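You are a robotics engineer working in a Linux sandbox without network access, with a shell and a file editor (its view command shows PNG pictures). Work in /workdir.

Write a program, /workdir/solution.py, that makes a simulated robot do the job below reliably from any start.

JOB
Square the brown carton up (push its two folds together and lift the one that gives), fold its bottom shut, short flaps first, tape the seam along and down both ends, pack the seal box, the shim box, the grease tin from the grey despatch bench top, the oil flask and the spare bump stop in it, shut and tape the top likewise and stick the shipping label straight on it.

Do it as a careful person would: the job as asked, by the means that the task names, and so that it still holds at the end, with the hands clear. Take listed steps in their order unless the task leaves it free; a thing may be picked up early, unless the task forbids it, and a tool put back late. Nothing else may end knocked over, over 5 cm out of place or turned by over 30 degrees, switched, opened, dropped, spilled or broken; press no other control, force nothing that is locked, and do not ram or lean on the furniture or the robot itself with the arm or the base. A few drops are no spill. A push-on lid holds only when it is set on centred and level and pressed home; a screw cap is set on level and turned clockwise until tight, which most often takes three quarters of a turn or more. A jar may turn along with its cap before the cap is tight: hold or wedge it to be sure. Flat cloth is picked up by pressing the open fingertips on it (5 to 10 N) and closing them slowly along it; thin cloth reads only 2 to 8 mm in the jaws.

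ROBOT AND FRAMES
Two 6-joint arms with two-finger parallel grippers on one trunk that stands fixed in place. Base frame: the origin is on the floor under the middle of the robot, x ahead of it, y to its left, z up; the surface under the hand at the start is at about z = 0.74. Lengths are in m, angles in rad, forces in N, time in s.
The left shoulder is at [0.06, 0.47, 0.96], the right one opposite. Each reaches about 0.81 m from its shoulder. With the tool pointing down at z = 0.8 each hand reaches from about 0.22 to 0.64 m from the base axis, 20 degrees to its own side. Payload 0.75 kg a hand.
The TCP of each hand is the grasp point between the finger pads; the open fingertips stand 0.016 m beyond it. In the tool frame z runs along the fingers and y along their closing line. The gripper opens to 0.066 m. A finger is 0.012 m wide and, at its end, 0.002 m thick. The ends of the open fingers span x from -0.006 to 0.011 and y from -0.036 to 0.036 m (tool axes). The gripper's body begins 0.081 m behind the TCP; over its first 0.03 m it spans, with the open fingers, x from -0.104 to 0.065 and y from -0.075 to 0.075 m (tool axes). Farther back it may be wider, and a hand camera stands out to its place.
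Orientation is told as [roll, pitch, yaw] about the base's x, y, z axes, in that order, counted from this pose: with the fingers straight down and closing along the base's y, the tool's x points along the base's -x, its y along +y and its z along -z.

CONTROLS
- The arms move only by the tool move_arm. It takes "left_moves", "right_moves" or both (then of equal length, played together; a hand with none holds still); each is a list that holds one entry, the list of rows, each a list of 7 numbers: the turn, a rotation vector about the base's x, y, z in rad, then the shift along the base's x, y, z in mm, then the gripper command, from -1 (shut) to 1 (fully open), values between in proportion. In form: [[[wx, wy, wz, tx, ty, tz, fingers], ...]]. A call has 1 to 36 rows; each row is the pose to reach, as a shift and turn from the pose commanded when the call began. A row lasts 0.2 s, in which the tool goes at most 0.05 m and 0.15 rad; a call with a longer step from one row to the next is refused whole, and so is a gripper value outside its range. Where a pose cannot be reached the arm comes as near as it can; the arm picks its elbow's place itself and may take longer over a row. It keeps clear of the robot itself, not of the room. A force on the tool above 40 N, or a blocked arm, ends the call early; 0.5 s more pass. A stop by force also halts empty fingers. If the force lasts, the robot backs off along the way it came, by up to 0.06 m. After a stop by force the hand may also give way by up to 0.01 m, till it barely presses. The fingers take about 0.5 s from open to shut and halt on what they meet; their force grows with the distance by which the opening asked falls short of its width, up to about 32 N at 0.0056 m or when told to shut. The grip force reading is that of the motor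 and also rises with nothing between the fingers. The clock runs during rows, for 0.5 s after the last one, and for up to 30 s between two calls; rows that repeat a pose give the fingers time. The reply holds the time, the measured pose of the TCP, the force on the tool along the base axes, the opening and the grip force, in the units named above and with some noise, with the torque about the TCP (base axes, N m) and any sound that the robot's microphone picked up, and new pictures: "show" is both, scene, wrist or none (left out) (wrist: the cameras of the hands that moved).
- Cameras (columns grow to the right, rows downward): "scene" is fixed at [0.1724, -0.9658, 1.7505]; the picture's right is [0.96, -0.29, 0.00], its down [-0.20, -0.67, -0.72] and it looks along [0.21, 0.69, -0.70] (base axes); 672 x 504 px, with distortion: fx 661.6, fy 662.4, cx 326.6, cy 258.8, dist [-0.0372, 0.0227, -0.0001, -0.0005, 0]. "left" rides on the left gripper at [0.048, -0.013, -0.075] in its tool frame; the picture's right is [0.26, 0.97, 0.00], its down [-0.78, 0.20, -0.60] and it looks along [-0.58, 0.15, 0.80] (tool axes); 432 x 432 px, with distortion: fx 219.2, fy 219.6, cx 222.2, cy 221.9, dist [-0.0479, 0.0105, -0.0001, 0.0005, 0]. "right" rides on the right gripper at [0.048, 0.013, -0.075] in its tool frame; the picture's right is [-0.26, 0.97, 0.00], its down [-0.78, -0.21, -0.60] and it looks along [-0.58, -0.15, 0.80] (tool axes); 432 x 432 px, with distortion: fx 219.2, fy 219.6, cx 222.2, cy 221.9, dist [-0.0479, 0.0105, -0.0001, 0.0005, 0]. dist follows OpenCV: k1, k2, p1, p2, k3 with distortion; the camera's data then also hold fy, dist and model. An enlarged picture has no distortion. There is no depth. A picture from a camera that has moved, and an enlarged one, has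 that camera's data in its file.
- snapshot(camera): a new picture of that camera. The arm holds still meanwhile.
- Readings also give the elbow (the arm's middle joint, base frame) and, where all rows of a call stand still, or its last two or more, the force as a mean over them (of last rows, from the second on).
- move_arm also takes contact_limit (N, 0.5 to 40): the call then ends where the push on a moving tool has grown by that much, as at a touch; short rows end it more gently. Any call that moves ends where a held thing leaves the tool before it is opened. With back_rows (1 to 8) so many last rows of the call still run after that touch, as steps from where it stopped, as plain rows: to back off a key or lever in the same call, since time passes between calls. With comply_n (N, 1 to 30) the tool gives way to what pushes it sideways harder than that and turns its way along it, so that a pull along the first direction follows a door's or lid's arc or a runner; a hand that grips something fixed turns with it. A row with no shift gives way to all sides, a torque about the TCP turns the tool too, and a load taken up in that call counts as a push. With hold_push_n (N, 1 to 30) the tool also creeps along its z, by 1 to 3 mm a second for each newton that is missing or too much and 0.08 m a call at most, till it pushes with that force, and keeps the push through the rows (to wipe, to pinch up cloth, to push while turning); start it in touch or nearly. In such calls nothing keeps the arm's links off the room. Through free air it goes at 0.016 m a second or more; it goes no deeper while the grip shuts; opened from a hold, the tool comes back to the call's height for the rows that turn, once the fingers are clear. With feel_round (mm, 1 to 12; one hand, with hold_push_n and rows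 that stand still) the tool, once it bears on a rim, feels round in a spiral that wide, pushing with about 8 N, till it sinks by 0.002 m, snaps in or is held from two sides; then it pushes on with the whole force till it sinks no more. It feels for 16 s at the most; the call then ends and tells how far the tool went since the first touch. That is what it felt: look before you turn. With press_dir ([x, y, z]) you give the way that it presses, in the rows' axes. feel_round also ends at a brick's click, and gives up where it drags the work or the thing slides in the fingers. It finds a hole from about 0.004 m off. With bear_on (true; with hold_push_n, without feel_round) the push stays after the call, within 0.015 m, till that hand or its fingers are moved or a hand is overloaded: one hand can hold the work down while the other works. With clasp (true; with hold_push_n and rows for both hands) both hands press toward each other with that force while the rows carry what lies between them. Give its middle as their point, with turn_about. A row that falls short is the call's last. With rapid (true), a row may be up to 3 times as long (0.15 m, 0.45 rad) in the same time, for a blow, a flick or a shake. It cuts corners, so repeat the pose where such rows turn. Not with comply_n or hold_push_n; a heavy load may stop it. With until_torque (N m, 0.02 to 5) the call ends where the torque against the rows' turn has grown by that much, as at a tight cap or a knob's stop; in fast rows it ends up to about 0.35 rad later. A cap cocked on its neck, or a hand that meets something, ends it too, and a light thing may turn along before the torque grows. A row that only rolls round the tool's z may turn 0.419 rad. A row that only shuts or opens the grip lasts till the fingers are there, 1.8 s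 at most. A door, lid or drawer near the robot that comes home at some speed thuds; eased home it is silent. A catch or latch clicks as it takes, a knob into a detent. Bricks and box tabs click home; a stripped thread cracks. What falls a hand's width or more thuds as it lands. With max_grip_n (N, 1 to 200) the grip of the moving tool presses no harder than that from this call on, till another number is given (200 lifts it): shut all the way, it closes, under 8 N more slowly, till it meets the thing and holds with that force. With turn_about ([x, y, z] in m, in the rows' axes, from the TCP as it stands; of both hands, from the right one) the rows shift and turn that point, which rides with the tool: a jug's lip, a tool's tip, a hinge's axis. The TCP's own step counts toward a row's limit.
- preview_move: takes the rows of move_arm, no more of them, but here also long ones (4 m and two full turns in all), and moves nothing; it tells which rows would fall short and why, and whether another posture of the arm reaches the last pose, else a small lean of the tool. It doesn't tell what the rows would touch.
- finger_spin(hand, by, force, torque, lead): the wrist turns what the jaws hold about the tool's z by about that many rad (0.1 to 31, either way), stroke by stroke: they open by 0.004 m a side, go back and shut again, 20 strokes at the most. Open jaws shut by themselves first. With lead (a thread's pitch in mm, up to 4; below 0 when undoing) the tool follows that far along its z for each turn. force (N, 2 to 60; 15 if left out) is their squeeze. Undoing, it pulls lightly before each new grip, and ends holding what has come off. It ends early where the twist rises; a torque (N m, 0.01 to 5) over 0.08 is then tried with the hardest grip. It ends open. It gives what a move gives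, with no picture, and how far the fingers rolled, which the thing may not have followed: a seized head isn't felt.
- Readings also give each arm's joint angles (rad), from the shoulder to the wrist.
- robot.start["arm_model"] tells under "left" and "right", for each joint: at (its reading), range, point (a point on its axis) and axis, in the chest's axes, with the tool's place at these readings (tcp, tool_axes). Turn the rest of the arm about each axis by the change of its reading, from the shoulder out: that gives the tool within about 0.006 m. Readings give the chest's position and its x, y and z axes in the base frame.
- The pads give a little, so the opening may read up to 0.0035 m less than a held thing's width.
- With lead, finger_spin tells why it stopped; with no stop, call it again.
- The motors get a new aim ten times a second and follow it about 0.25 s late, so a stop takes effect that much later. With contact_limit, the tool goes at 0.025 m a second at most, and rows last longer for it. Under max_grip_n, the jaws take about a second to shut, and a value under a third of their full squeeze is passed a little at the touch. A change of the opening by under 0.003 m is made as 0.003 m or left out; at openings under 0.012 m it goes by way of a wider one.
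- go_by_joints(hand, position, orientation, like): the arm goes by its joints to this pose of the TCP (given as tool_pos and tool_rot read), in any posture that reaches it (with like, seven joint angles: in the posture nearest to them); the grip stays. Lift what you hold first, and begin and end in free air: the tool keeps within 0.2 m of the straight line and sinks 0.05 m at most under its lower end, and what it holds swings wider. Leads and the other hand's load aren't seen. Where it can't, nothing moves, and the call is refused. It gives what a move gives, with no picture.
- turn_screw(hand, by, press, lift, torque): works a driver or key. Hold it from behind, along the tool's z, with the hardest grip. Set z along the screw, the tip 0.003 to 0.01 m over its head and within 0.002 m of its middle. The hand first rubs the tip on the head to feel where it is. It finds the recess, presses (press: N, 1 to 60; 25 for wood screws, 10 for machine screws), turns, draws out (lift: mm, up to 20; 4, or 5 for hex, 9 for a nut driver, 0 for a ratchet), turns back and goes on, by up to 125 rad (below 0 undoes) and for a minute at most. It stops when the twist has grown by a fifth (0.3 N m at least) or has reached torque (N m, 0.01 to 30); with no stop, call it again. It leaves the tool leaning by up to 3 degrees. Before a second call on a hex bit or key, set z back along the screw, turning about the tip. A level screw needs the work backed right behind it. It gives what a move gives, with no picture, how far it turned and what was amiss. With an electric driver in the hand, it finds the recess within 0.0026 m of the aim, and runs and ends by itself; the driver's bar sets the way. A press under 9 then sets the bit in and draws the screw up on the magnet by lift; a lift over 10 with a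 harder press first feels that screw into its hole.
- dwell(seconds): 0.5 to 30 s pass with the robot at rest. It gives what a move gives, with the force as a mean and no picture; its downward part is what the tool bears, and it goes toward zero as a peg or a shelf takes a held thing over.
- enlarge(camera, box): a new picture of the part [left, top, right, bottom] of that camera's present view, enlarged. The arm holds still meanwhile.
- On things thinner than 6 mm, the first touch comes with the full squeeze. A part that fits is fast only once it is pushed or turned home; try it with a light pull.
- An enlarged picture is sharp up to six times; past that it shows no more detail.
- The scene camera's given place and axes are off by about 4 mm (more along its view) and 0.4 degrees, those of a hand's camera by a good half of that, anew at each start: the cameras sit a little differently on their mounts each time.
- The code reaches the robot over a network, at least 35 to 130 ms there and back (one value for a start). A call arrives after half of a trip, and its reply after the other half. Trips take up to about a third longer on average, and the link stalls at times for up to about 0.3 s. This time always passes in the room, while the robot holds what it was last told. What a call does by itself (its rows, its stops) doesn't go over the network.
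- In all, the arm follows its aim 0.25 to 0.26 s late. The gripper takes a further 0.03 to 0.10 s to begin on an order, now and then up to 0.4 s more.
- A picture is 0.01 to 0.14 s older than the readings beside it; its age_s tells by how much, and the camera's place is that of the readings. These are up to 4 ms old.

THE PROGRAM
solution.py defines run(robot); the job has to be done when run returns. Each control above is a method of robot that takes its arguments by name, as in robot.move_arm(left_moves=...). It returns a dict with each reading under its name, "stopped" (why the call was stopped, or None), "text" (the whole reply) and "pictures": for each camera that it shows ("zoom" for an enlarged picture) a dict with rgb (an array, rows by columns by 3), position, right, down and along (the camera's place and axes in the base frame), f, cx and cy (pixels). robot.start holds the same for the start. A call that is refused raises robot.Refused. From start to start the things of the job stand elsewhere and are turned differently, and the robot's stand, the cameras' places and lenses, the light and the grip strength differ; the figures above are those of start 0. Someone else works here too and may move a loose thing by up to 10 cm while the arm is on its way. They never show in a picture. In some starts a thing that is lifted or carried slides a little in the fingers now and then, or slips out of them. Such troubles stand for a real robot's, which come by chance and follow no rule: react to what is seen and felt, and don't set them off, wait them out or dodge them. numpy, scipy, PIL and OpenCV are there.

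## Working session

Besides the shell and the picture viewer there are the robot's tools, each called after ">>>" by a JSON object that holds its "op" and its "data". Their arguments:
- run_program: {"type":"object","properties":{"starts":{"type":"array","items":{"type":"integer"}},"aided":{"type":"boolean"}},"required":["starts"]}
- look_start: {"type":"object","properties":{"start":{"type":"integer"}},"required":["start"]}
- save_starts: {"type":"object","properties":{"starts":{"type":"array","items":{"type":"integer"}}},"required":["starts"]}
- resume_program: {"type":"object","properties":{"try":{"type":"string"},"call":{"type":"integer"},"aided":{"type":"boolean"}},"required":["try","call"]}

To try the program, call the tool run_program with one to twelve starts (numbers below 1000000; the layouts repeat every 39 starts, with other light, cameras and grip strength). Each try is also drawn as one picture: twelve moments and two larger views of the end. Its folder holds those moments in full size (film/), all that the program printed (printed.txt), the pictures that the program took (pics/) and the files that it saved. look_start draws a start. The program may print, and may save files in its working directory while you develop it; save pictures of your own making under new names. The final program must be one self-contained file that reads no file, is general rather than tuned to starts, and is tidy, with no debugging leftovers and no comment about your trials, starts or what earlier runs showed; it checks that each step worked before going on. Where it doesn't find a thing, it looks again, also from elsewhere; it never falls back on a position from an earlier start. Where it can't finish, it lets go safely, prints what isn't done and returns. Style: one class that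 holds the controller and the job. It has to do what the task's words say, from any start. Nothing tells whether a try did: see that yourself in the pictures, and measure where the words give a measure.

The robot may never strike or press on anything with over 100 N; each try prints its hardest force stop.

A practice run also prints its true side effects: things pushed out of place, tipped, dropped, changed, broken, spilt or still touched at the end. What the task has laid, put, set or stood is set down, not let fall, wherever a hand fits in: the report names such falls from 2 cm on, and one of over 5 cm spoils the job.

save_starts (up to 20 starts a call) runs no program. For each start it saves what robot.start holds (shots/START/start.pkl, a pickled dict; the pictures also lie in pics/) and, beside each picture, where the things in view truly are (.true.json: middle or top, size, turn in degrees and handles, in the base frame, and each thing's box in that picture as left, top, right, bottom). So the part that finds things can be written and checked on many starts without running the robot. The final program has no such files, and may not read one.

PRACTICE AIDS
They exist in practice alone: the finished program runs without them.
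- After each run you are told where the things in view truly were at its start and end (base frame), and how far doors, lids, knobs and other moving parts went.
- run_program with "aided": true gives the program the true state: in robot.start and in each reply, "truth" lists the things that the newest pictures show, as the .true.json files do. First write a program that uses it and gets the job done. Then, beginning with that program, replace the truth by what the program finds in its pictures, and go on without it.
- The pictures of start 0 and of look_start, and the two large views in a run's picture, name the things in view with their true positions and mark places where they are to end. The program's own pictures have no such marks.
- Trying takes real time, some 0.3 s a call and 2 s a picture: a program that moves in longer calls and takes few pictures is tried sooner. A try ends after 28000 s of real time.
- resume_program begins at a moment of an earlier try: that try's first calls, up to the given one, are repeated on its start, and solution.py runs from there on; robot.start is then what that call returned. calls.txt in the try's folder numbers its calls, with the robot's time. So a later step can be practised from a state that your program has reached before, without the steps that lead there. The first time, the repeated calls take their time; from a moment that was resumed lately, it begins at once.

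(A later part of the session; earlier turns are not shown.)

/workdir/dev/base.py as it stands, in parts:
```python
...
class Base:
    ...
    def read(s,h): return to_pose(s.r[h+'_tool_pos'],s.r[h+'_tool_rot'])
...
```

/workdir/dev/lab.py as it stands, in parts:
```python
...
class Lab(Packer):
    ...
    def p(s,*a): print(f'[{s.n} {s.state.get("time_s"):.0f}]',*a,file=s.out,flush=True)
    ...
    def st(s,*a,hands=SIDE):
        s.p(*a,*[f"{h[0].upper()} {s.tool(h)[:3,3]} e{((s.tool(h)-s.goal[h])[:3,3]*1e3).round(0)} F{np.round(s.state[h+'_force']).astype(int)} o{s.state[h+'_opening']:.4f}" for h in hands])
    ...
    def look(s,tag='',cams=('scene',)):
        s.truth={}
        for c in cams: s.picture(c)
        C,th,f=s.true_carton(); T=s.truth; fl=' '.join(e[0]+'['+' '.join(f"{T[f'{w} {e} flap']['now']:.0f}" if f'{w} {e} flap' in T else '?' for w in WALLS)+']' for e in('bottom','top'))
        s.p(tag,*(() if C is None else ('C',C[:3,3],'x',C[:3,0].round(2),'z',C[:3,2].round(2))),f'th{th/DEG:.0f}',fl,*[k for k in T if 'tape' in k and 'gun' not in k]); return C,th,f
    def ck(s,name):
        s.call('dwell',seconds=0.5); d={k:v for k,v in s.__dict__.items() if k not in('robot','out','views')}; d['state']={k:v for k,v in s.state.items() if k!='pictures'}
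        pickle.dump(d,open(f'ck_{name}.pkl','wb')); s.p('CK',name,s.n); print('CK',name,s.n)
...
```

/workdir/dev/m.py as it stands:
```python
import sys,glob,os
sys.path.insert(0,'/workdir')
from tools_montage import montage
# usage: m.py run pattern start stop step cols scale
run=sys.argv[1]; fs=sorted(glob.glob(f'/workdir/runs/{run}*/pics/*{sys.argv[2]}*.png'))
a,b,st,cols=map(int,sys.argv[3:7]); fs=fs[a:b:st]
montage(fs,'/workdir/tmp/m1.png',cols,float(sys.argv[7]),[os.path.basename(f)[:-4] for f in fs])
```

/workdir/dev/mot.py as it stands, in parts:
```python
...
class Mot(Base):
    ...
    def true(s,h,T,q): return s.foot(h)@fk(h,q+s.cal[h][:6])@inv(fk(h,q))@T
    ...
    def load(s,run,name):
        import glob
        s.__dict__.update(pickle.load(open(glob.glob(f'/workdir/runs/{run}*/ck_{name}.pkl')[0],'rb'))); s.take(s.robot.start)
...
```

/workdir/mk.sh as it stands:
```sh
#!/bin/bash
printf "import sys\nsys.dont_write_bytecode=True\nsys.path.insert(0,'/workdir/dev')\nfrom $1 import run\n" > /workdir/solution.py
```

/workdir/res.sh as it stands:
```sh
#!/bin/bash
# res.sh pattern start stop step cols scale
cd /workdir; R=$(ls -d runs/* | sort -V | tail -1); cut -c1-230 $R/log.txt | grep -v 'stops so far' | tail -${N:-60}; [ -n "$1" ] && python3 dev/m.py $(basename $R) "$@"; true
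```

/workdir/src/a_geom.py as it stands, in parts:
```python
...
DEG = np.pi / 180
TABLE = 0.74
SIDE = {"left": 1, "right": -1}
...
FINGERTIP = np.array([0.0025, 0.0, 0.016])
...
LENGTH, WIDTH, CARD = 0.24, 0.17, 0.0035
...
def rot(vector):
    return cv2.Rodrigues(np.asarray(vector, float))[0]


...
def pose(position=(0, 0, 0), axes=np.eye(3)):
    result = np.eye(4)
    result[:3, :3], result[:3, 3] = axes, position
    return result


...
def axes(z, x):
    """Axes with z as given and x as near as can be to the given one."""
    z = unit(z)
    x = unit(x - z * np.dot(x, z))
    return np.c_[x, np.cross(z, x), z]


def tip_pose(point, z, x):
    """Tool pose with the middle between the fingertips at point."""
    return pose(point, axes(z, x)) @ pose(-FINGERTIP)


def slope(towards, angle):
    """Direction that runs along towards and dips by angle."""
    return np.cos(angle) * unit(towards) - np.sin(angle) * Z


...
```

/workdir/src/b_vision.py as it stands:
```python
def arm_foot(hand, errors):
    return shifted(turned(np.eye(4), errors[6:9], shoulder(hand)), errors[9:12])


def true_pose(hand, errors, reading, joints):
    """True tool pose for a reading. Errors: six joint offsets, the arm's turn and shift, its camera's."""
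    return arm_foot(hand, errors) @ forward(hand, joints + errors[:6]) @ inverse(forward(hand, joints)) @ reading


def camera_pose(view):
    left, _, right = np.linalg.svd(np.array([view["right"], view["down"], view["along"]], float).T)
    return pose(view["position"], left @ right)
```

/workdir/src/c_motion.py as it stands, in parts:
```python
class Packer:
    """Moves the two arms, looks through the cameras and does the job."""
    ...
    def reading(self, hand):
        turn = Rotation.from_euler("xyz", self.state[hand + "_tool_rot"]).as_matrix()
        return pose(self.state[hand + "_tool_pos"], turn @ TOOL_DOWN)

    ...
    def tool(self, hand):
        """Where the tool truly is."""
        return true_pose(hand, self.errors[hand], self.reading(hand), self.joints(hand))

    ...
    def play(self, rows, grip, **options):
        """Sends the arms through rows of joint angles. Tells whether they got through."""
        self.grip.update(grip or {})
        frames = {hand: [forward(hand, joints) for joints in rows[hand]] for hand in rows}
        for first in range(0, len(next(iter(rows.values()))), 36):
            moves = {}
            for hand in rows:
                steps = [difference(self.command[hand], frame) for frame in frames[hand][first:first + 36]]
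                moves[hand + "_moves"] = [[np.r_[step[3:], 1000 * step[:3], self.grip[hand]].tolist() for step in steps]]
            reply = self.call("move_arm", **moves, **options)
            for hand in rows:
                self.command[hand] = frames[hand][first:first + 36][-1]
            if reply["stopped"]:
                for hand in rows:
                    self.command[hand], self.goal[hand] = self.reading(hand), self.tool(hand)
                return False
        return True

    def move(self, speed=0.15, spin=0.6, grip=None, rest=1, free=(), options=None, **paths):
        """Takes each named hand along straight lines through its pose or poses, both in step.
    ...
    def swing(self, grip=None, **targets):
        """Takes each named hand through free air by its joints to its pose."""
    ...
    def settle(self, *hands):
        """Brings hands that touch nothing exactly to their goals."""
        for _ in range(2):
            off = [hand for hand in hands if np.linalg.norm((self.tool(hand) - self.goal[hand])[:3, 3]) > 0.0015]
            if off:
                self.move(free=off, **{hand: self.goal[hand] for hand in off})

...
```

View /workdir/tmp/m1.png

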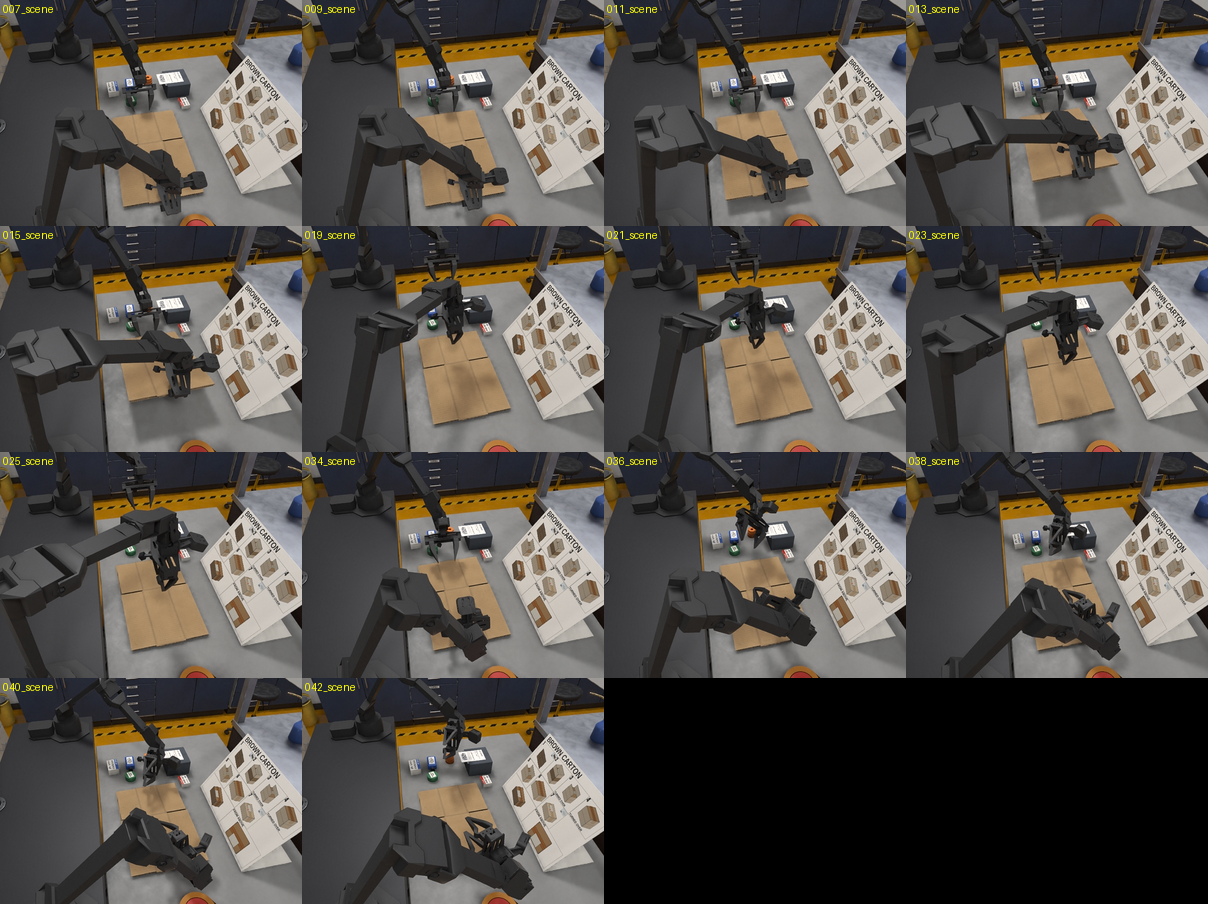

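```bash
cd /workdir && head -14 runs/008_start21/log.txt | cut -c1-200; ls runs/007_start21; head -14 runs/007_start21/log.txt | cut -c1-200; python3 - <<'E'
import json
d=json.load(open('/workdir/shots/21/pics/000_right.true.json'))['things']+json.load(open('/workdir/shots/21/pics/000_left.true.json'))['things']
for t in d:
    if 'wall' in t['name']: print({k:t[k] for k in('name','centre','pivot','now')})
E
```

```text
[5 9.5] L [0.37  0.076 0.777] e[-6.  4. -9.] F[-3.4, 3.0, 2.0] o0.0661 R [ 0.368 -0.379  0.776] e[-8.  4. -6.] F[-4.0, 0.5, 0.5] o0.0658
[6 10.7] L [0.371 0.076 0.76 ] e[-5.  4. -6.] F[-4.5, 3.3, 4.3] o0.0661 R [ 0.37  -0.379  0.763] e[-6.  4.  0.] F[-5.9, 1.6, 7.6] o0.0658
[9 10.7] down C[0.37, -0.065, 0.742] y-90.0 t0 th L2 R2 B178 b[nan -0 0 0] t[0 -0 nan 0]
[10 12.6] L [0.372 0.076 0.76 ] e[-4.  4. -6.] F[-4.8, 2.7, 4.3] o0.0661 R [ 0.372 -0.359  0.758] e[ 2. -4. -0.] F[2.6, -4.7, 7.5] o0.0661
[12 12.6] pushed C[0.37, -0.055, 0.742] y-90.0 t0 th L2 R2 B178 b[nan -0 nan 0] t[nan -0 nan 0]
[13 14.1] L [0.373 0.077 0.76 ] e[-3.  5. -6.] F[-4.0, 5.1, 6.2] o0.0661 R [ 0.37  -0.355  0.772] e[ -0.  -8. -10.] F[5.7, -4.2, -8.3] o0.0661
[15 14.1] th10 C[0.373, -0.051, 0.745] y-90.0 t2 th L2 R2 B178 b[nan -0 nan 0] t[nan -0 nan 0]
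[16 16.2] L [0.379 0.081 0.76 ] e[ 3.  9. -6.] F[-3.3, 10.4, 9.6] o0.0661 R [ 0.376 -0.346  0.818] e[  6. -22. -10.] F[5.9, -12.9, -6.0] o0.0661
[18 16.2] th30 C[0.377, -0.047, 0.759] y-90.0 t8 th L2 R2 B178 b[0 -0 nan 0] t[nan -0 nan 0]
[19 18.9] L [0.381 0.084 0.76 ] e[ 5. 12. -6.] F[-3.8, 11.3, 10.5] o0.0661 R [ 0.378 -0.297  0.88 ] e[  8. -23.  -3.] F[-2.3, -17.1, 9.6] o0.0661
[21 18.9] th60 C[0.378, -0.048, 0.742] y-91.0 t0 th L48 R48 B132 b[nan -0 nan -0] t[nan -0 -0 -0]
[22 21.4] L [0.385 0.087 0.759] e[ 9. 15. -6.] F[-1.8, 11.4, 9.0] o0.0661 R [ 0.383 -0.21   0.923] e[13. -7. 19.] F[-4.5, -10.0, 26.4] o0.0655
[24 21.4] th90 C[0.379, -0.048, 0.742] y-91.0 t0 th L82 R82 B98 b[nan -0 nan -0] t[nan -0 -0 -0]
[25 22.6] CK sq90 25
calls.txt
film
film.png
log.txt
pics
printed.txt
solution.py
views.pkl
[2 3.3] L [0.317 0.174 1.054] e[0. 0. 0.] F[1.0, -1.1, 0.4] o0.0661 R [ 0.416 -0.503  0.979] e[-1. -0. -1.] F[1.3, 0.0, 3.8] o0.0661
[7 7.4] L [0.317 0.175 1.054] e[0. 0. 0.] F[0.6, -1.0, 0.6] o0.0661 R [ 0.531 -0.494  0.877] e[-0. -1. -3.] F[0.8, -0.7, 2.4] o0.0661
[12 11.8] L [0.317 0.175 1.054] e[-0.  0.  0.] F[0.2, -0.3, -0.6] o0.0661 R [ 0.336 -0.51   0.878] e[-1.  0. -2.] F[2.4, -0.2, 3.8] o0.0661
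[17 17.2] L [0.317 0.175 1.054] e[-0.  0.  0.] F[0.5, -1.2, 1.2] o0.0661 R [ 0.464 -0.408  0.86 ] e[-0. -0. -2.] F[1.1, 0.8, 4.1] o0.0661
[22 24.2] L [0.317 0.175 1.054] e[-0.  0.  0.] F[0.9, 0.2, 0.1] o0.0661 R [ 0.49  -0.591  0.871] e[-2.  1. -0.] F[0.8, -1.1, 3.8] o0.0661
[27 27.7] L [0.316 0.175 1.054] e[-0.  0.  0.] F[0.8, 0.4, 0.3] o0.0661 R [ 0.354 -0.602  0.867] e[-2.  0. -0.] F[2.1, -0.3, 4.1] o0.0661
[32 34.4] L [0.316 0.175 1.054] e[-0.  0.  0.] F[0.5, -0.8, 0.8] o0.0661 R [ 0.322 -0.406  0.866] e[-1. -2. -2.] F[0.9, 0.8, 4.5] o0.0661
[35 35.5] {'name': 'red tape gun', 'centre': [0.399, -0.498, 0.769], 'size': [0.307, 0.125, 0.058], 'yaw': 5.0, 'tilt': 0, 'foot_top_z': [0.74, 0.798], 'handles': [[0.307, -0.523, 0.769]]}
{'name': 'brown carton left wall', 'centre': [0.37, -0.03, 0.749], 'pivot': [0.37, -0.115, 0.75], 'now': 2.0}
{'name': 'brown carton back wall', 'centre': [0.37, -0.235, 0.752], 'pivot': [0.37, -0.355, 0.75], 'now': 178.0}
{'name': 'brown carton left wall', 'centre': [0.37, -0.03, 0.749], 'pivot': [0.37, -0.115, 0.75], 'now': 2.0}
{'name': 'brown carton back wall', 'centre': [0.37, -0.235, 0.752], 'pivot': [0.37, -0.355, 0.75], 'now': 178.0}
```

```bash
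cd /workdir && python3 - <<'E'
s=open('src/c_motion.py').read()
s=s.replace("""                for hand in rows:
                    self.command[hand], self.goal[hand] = self.reading(hand), self.tool(hand)""","""                for hand in SIDE:
                    self.command[hand], self.goal[hand] = self.reading(hand), self.tool(hand)""")
open('src/c_motion.py','w').write(s)
E
cat > dev/f2.py <<'E'
from lab import *
def run(robot):
    s=Lab(robot,21); F=pose([0.37,0.055,TABLE],rot(-Z*np.pi/2))
    def stop(x,z,e): return F@tip_pose([x-.006*np.sin(e),0,z+.006*np.cos(e)],slope(X,e),X)
    def hook(x,z,e):
        R=axes(slope(-X,e),-Y); outer=np.array([np.sin(e),0,-np.cos(e)])*.033
        return F@pose(np.array([LENGTH+WIDTH+x,0,z])-outer,R)@pose(-FINGERTIP)
    def poke(x,z,e): return F@tip_pose([LENGTH+WIDTH+x+.006*np.sin(e),0,z-.006*np.cos(e)],slope(-X,e),-Z)
    first=True
    for eL,fn,zR,eR in((85,hook,.001,72),(70,hook,.001,72),(60,hook,.001,72),(70,hook,.008,68),(60,hook,.008,68),(70,poke,.009,45)):
        eL*=DEG; eR*=DEG; s.p('---',eL/DEG,fn.__name__,zR)
        s.swing(left=stop(-.012,.06,eL),right=fn(.012,.07,eR))
        s.move(left=stop(-.012,.015,eL),right=fn(.012,zR+.012,eR),free=SIDE); s.settle(*SIDE)
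        s.move(left=stop(-.012,-.001,eL),right=fn(.012,zR,eR),speed=.04,free=['right']*(zR>.005)); s.settle(*['right']*(zR>.005))
        s.move(left=stop(.003,-.001,eL),right=fn(-.004,zR,eR),speed=.03); s.st()
        for push in(.008,.014,.02,.026):
            ok=s.move(left=stop(push,-.001,eL),right=fn(-push,zR+.03,eR),speed=.03); s.st(); C,th,f=s.look(str(push))
            if th>4*DEG or not ok: break
        s.move(left=stop(.003,0,eL),right=fn(-.004,zR+.002,eR),speed=.04)
        s.move(left=[stop(-.012,.004,eL),stop(-.012,.06,eL)],right=[fn(.012,zR+.004,eR),fn(.012,.07,eR)],speed=.1,free=SIDE); C,th,f=s.look('after')
        c=s.truth.get('carton')
        if c: R=rot(Z*c['yaw']*DEG); F=pose(np.r_[c['centre'][:2],TABLE]-R[:,0]*.12,R)
        if th>4*DEG: break
E
./mk.sh f2; cd dev; python3 dry.py f2 21
```

```text
dry ok 90.0
```

>>> {"op": "run_program", "data": {"starts": [21], "aided": true}}

```text
start 21: the program ran to its end; ended at 103 s after 102 calls; force stops 5, the hardest at 50 N; side effects: none; picture: runs/023_start21/film.png
truly, at the start (base frame, m): brown carton middle [0.37, -0.065, 0.742], turned -90.0 degrees; seal box middle [0.255, 0.235, 0.756], turned -87.0 degrees; brown carton inside top [0.325, -0.065, 0.828], turned -90.0 degrees; shim box middle [0.565, 0.08, 0.751], turned 93.0 degrees; grease tin middle [0.33, 0.135, 0.753], turned -80.0 degrees; oil flask middle [0.34, 0.243, 0.755], turned -93.0 degrees; spare bump stop middle [0.433, 0.264, 0.76], turned -16.0 degrees; shipping label middle [0.525, 0.195, 0.815], turned -90.0 degrees; brown carton left wall middle [0.37, -0.03, 0.749], turned to 2.0 degrees (shut 90.0, open 0.0); brown carton left bottom flap middle [0.28, -0.03, 0.749], turned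 to 0.0 degrees (shut 90.0, open 0.0); brown carton front bottom flap middle [0.276, -0.065, 0.742], turned to 0.0 degrees (shut 90.0, open 0.0); brown carton left top flap middle [0.46, -0.03, 0.749], turned to 0.0 degrees (shut 90.0, open 0.0); brown carton front top flap middle [0.464, -0.065, 0.742], turned to 0.0 degrees (shut 90.0, open 0.0); brown carton back wall middle [0.37, -0.235, 0.752], turned to 178.0 degrees (shut 90.0, open 0.0); brown carton back bottom flap middle [0.276, -0.235, 0.752], turned to 0.0 degrees (shut 90.0, open 0.0); brown carton back top flap middle [0.464, -0.235, 0.752], turned to 0.0 degrees (shut 90.0, open 0.0)
truly, at the end (base frame, m): brown carton middle [0.384, -0.169, 0.742], turned -89.0 degrees; seal box middle [0.255, 0.235, 0.756], turned -87.0 degrees; brown carton inside top [0.34, -0.17, 0.828], turned -89.0 degrees; shim box middle [0.565, 0.08, 0.751], turned 93.0 degrees; grease tin middle [0.33, 0.135, 0.753], turned -80.0 degrees; oil flask middle [0.34, 0.243, 0.755], turned -93.0 degrees; spare bump stop middle [0.433, 0.264, 0.76], turned -16.0 degrees; shipping label middle [0.525, 0.195, 0.815], turned -90.0 degrees; brown carton right wall middle [0.389, -0.374, 0.745], turned to 2.0 degrees (shut 90.0, open 0.0); red tape gun middle [0.41, -0.572, 0.769], turned -11.0 degrees; brown carton left wall middle [0.383, -0.134, 0.749], turned to 2.0 degrees (shut 90.0, open 0.0); brown carton back wall middle [0.388, -0.339, 0.752], turned to 178.0 degrees (shut 90.0, open 0.0); brown carton right bottom flap middle [0.299, -0.376, 0.745], turned to 0.0 degrees (shut 90.0, open 0.0); brown carton right top flap middle [0.479, -0.372, 0.745], turned to 0.0 degrees (shut 90.0, open 0.0); brown carton left bottom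 flap middle [0.293, -0.136, 0.749], turned to 0.0 degrees (shut 90.0, open 0.0); brown carton back bottom flap middle [0.295, -0.341, 0.752], turned to 0.0 degrees (shut 90.0, open 0.0)
truly, parts that move: brown carton left wall turns from 90 (shut) to 0 (open) degrees: 2 at the start, 2 to 2.1 on the way, 2 at the end; brown carton left bottom flap turns from 90 (shut) to 0 (open) degrees: 0 at the start, 0 to 0 on the way, 0 at the end; brown carton front bottom flap turns from 90 (shut) to 0 (open) degrees: 0 at the start, 0 to 0 on the way, 0 at the end; brown carton left top flap turns from 90 (shut) to 0 (open) degrees: 0 at the start, 0 to 0 on the way, 0 at the end; brown carton front top flap turns from 90 (shut) to 0 (open) degrees: 0 at the start, 0 to 0 on the way, 0 at the end; brown carton back wall turns from 90 (shut) to 0 (open) degrees: 178 at the start, 177.9 to 178 on the way, 178 at the end; brown carton back bottom flap turns from 90 (shut) to 0 (open) degrees: 0 at the start, 0 to 0 on the way, 0 at the end; brown carton back top flap turns from 90 (shut) to 0 (open) degrees: 0 at the start, 0 to 0 on the way, 0 at the end
```

```bash
cd /workdir && N=90 ./res.sh | sed -e 's/ z \[.*\] th/ th/' -e 's/ b\[.*//' -e 's/o0.06..//g'
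```

```text
[0 0] --- 85.0 hook 0.001
[6 9] L [0.375 0.072 0.755] e[ 5. 11.  0.] F[-9 13 10]  R [ 0.371 -0.329  0.766] e[-1. -4. -0.] F[-8 -5  8] 
[7 11] L [0.376 0.069 0.755] e[ 6. 13.  0.] F[-9 15 12]  R [ 0.369 -0.323  0.788] e[-4. -2. -8.] F[ 0  0 -7] 
[8 11] 0.008 C [ 0.37  -0.145  0.747] x [-0. -1. -0.] th2
[9 12] L [0.372 0.057 0.755] e[2. 6. 0.] F[-5  7  8]  R [ 0.37  -0.315  0.79 ] e[-3. -1. -6.] F[-2 -1 -5] 
[10 12] 0.014 C [ 0.37  -0.158  0.747] x [ 0. -1. -0.] th2
[11 14] L [0.373 0.052 0.755] e[3. 7. 0.] F[-6 12 10]  R [ 0.37  -0.31   0.792] e[-2. -1. -5.] F[-3 -1 -3] 
[12 14] 0.02 C [ 0.37  -0.163  0.747] x [ 0.01 -1.   -0.  ] th2
[13 15] L [0.369 0.043 0.755] e[-1.  4.  0.] F[-9 12  8]  R [ 0.37  -0.304  0.793] e[-2. -2. -4.] F[-3 -1  0] 
[14 15] 0.026 C [ 0.371 -0.172  0.747] x [ 0. -1. -0.] th2
[17 18] after C [ 0.371 -0.18   0.747] x [-0. -1. -0.] th2
[17 18] --- 70.0 hook 0.001
[23 26] L [0.375 0.04  0.755] e[ 4.  6. -0.] F[-6  9  6]  R [ 0.373 -0.371  0.766] e[ -0. -16.   0.] F[ -8 -13  17] 
[24 28] L [0.375 0.038 0.755] e[4. 8. 0.] F[-7 12  9]  R [ 0.367 -0.357  0.786] e[ -7.  -5. -10.] F[-1 -3 -8] 
[25 28] 0.008 C [ 0.371 -0.18   0.756] x [-0.01 -1.    0.05] th2
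[26 29] L [0.376 0.037 0.755] e[ 5. 13. -0.] F[-11  20  14]  R [ 0.368 -0.357  0.787] e[ -6. -12. -10.] F[-1 -8 -4] 
[27 29] 0.014 C [ 0.371 -0.18   0.757] x [-0.01 -1.    0.05] th2
[28 30] L [0.379 0.035 0.755] e[ 8. 18. -0.] F[-15  28  19]  R [ 0.37  -0.358  0.787] e[ -3. -19.  -9.] F[ -3 -13  -2] 
[29 30] 0.02 C [ 0.374 -0.182  0.757] x [-0.01 -1.    0.05] th2
[30 31] text ['stopped in row 3 (left hand): the force on the tool passed its limit at 40 N (the readings are from after the stop); the commanded pose is now the measured one']
[30 31] L [0.381 0.034 0.755] e[0. 0. 0.] F[ 6 -4  4]  R [ 0.372 -0.359  0.787] e[0. 0. 0.] F[-1 -1  1] 
[31 31] 0.026 C [ 0.376 -0.183  0.757] x [-0.01 -1.    0.05] th2
[34 35] after C [ 0.376 -0.183  0.747] x [-0. -1. -0.] th2
[34 35] --- 59.99999999999999 hook 0.001
[40 42] L [0.384 0.042 0.754] e[ 7.  8. -0.] F[-6 11  9]  R [ 0.379 -0.372  0.766] e[ -0. -15.  -0.] F[ -6 -10  14] 
[41 44] L [0.386 0.038 0.755] e[9. 9. 0.] F[-6 12  8]  R [ 0.372 -0.36   0.785] e[ -7.  -6. -11.] F[ 1 -3 -8] 
[42 44] 0.008 C [ 0.375 -0.182  0.755] x [-0.01 -1.    0.04] th2
[43 45] L [0.39  0.037 0.755] e[13. 14.  0.] F[-6 16 12]  R [ 0.374 -0.36   0.786] e[ -6. -13. -10.] F[-1 -8 -5] 
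[44 45] 0.014 C [ 0.376 -0.182  0.755] x [-0.   -1.    0.04] th2
[45 46] L [0.398 0.036 0.755] e[21. 19.  1.] F[-6 20 14]  R [ 0.377 -0.361  0.787] e[ -3. -19. -10.] F[ -4 -14  -2] 
[46 46] 0.02 C [ 0.377 -0.183  0.756] x [ 0.01 -1.    0.04] th2
[47 48] L [0.405 0.036 0.755] e[28. 24.  1.] F[-7 22 15]  R [ 0.378 -0.361  0.787] e[ -1. -26.  -9.] F[ -3 -16  -2] 
[48 48] 0.026 C [ 0.378 -0.183  0.756] x [ 0.01 -1.    0.04] th2
[51 51] after C [ 0.38  -0.183  0.747] x [ 0.02 -1.   -0.  ] th2
[51 51] --- 70.0 hook 0.008
[59 60] L [0.379 0.04  0.755] e[ 4.  8. -0.] F[-8 14 11]  R [ 0.389 -0.372  0.776] e[  4. -13.   1.] F[-7 -4 16] 
[60 62] L [0.381 0.036 0.756] e[5. 8. 0.] F[-7 12  8]  R [ 0.381 -0.362  0.793] e[ -4.  -7. -12.] F[ 1  0 -7] 
[61 62] 0.008 C [ 0.38  -0.183  0.747] x [ 0.02 -1.   -0.  ] th2
[62 63] L [0.38  0.027 0.755] e[ 4.  6. -0.] F[-8 12  8]  R [ 0.38  -0.357  0.794] e[ -5.  -8. -12.] F[ 0 -1 -5] 
[63 63] 0.014 C [ 0.38  -0.191  0.747] x [ 0.03 -1.   -0.  ] th2
[64 64] L [0.378 0.019 0.755] e[ 2.  3. -0.] F[-4  8  7]  R [ 0.379 -0.352  0.795] e[ -6.  -8. -11.] F[ 0 -1 -6] 
[65 64] 0.02 C [ 0.38  -0.199  0.747] x [ 0.02 -1.   -0.  ] th2
[66 66] L [0.378 0.012 0.755] e[ 2.  3. -0.] F[-6  8  6]  R [ 0.379 -0.346  0.794] e[ -6.  -9. -11.] F[ 0  0 -4] 
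[67 66] 0.026 C [ 0.38  -0.206  0.747] x [ 0.03 -1.   -0.  ] th2
[70 69] after C [ 0.38  -0.211  0.747] x [ 0.02 -1.   -0.  ] th2
[70 69] --- 59.99999999999999 hook 0.008
[75 75] text ['stopped in row 4 (right hand): the force on the tool passed its limit at 45 N (the readings are from after the stop); the commanded pose is now the measured one']
[76 77] L [0.378 0.009 0.756] e[2. 3. 1.] F[-6  7  5]  R [ 0.382 -0.395  0.769] e[-3. -8. -7.] F[1 0 4] 
[77 79] L [0.379 0.004 0.756] e[3. 3. 2.] F[-6  8  5]  R [ 0.377 -0.393  0.791] e[ -7. -10. -15.] F[ 4  0 -6] 
[78 79] 0.008 C [ 0.381 -0.214  0.747] x [ 0.02 -1.   -0.  ] th2
[79 80] L [ 0.38  -0.002  0.757] e[4. 2. 2.] F[-7  8  5]  R [ 0.376 -0.387  0.791] e[ -9. -10. -14.] F[ 3 -1 -6] 
[80 80] 0.014 C [ 0.382 -0.22   0.747] x [ 0.02 -1.   -0.  ] th2
[81 81] L [ 0.38  -0.008  0.757] e[4. 3. 2.] F[-6 10  5]  R [ 0.376 -0.381  0.791] e[ -8. -10. -14.] F[ 3 -1 -3] 
[82 81] 0.02 C [ 0.383 -0.225  0.747] x [ 0.02 -1.   -0.  ] th2
[83 82] L [ 0.38  -0.013  0.757] e[4. 3. 3.] F[-6  8  5]  R [ 0.376 -0.376  0.792] e[ -9. -10. -14.] F[ 3 -1 -4] 
[84 82] 0.026 C [ 0.384 -0.23   0.747] x [ 0.03 -1.   -0.  ] th2
[87 86] after C [ 0.383 -0.238  0.747] x [ 0.02 -1.   -0.  ] th2
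[87 86] --- 70.0 poke 0.009
[89 90] text ['stopped in row 3 (right hand): the force on the tool passed its limit at 46 N (the readings are from after the stop); the commanded pose is now the measured one']
[90 92] text ['stopped in row 7 (right hand): the force on the tool passed its limit at 47 N (the readings are from after the stop); the commanded pose is now the measured one']
[91 94] text ['stopped in row 7 (right hand): the force on the tool passed its limit at 50 N (the readings are from after the stop); the commanded pose is now the measured one']
[91 94] L [ 0.378 -0.018  0.76 ] e[0. 0. 0.] F[ 4 -7 -3]  R [ 0.4   -0.455  0.788] e[0. 0. 0.] F[ 0  0 -1] 
[92 96] L [ 0.38  -0.026  0.76 ] e[1. 1. 4.] F[-8 10  4]  R [ 0.389 -0.448  0.785] e[ 3.  1. -3.] F[ 7  0 -4] 
[93 96] 0.008 C [ 0.383 -0.239  0.747] x [ 0.02 -1.   -0.  ] th2
[94 97] L [ 0.382 -0.032  0.76 ] e[3. 2. 5.] F[-8 12  5]  R [ 0.386 -0.443  0.784] e[ 0. -1. -4.] F[ 7 -3 -7] 
[95 97] 0.014 C [ 0.385 -0.245  0.747] x [ 0.02 -1.   -0.  ] th2
[96 98] L [ 0.383 -0.037  0.76 ] e[4. 2. 5.] F[-8 12  4]  R [ 0.386 -0.438  0.783] e[ 0. -1. -4.] F[ 6 -3 -7] 
[97 98] 0.02 C [ 0.386 -0.25   0.747] x [ 0.02 -1.    0.  ] th2
[98 99] L [ 0.383 -0.043  0.76 ] e[4. 2. 5.] F[-8 12  4]  R [ 0.387 -0.432  0.783] e[ 1. -1. -5.] F[ 7 -3 -5] 
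[99 99] 0.026 C [ 0.387 -0.255  0.747] x [ 0.02 -1.    0.  ] th2
[102 103] after C [ 0.386 -0.254  0.747] x [ 0.02 -1.   -0.  ] th2
```

```bash
cd /workdir; ls; ls dev src
```

```text
dev
mk.sh
pics
res.sh
runs
shots
solution.py
src
start0
tmp
tools_montage.py
dev:
base.py
cal.pkl
cart.py
dry.py
e1.py
e10.py
e11.py
e12.py
e2.py
e3.py
e4.py
e5.py
e6.py
e7.py
e8.py
e9.py
f1.py
f2.py
lab.py
m.py
mot.py
off.py

src:
a_geom.py
b_vision.py
c_motion.py
```

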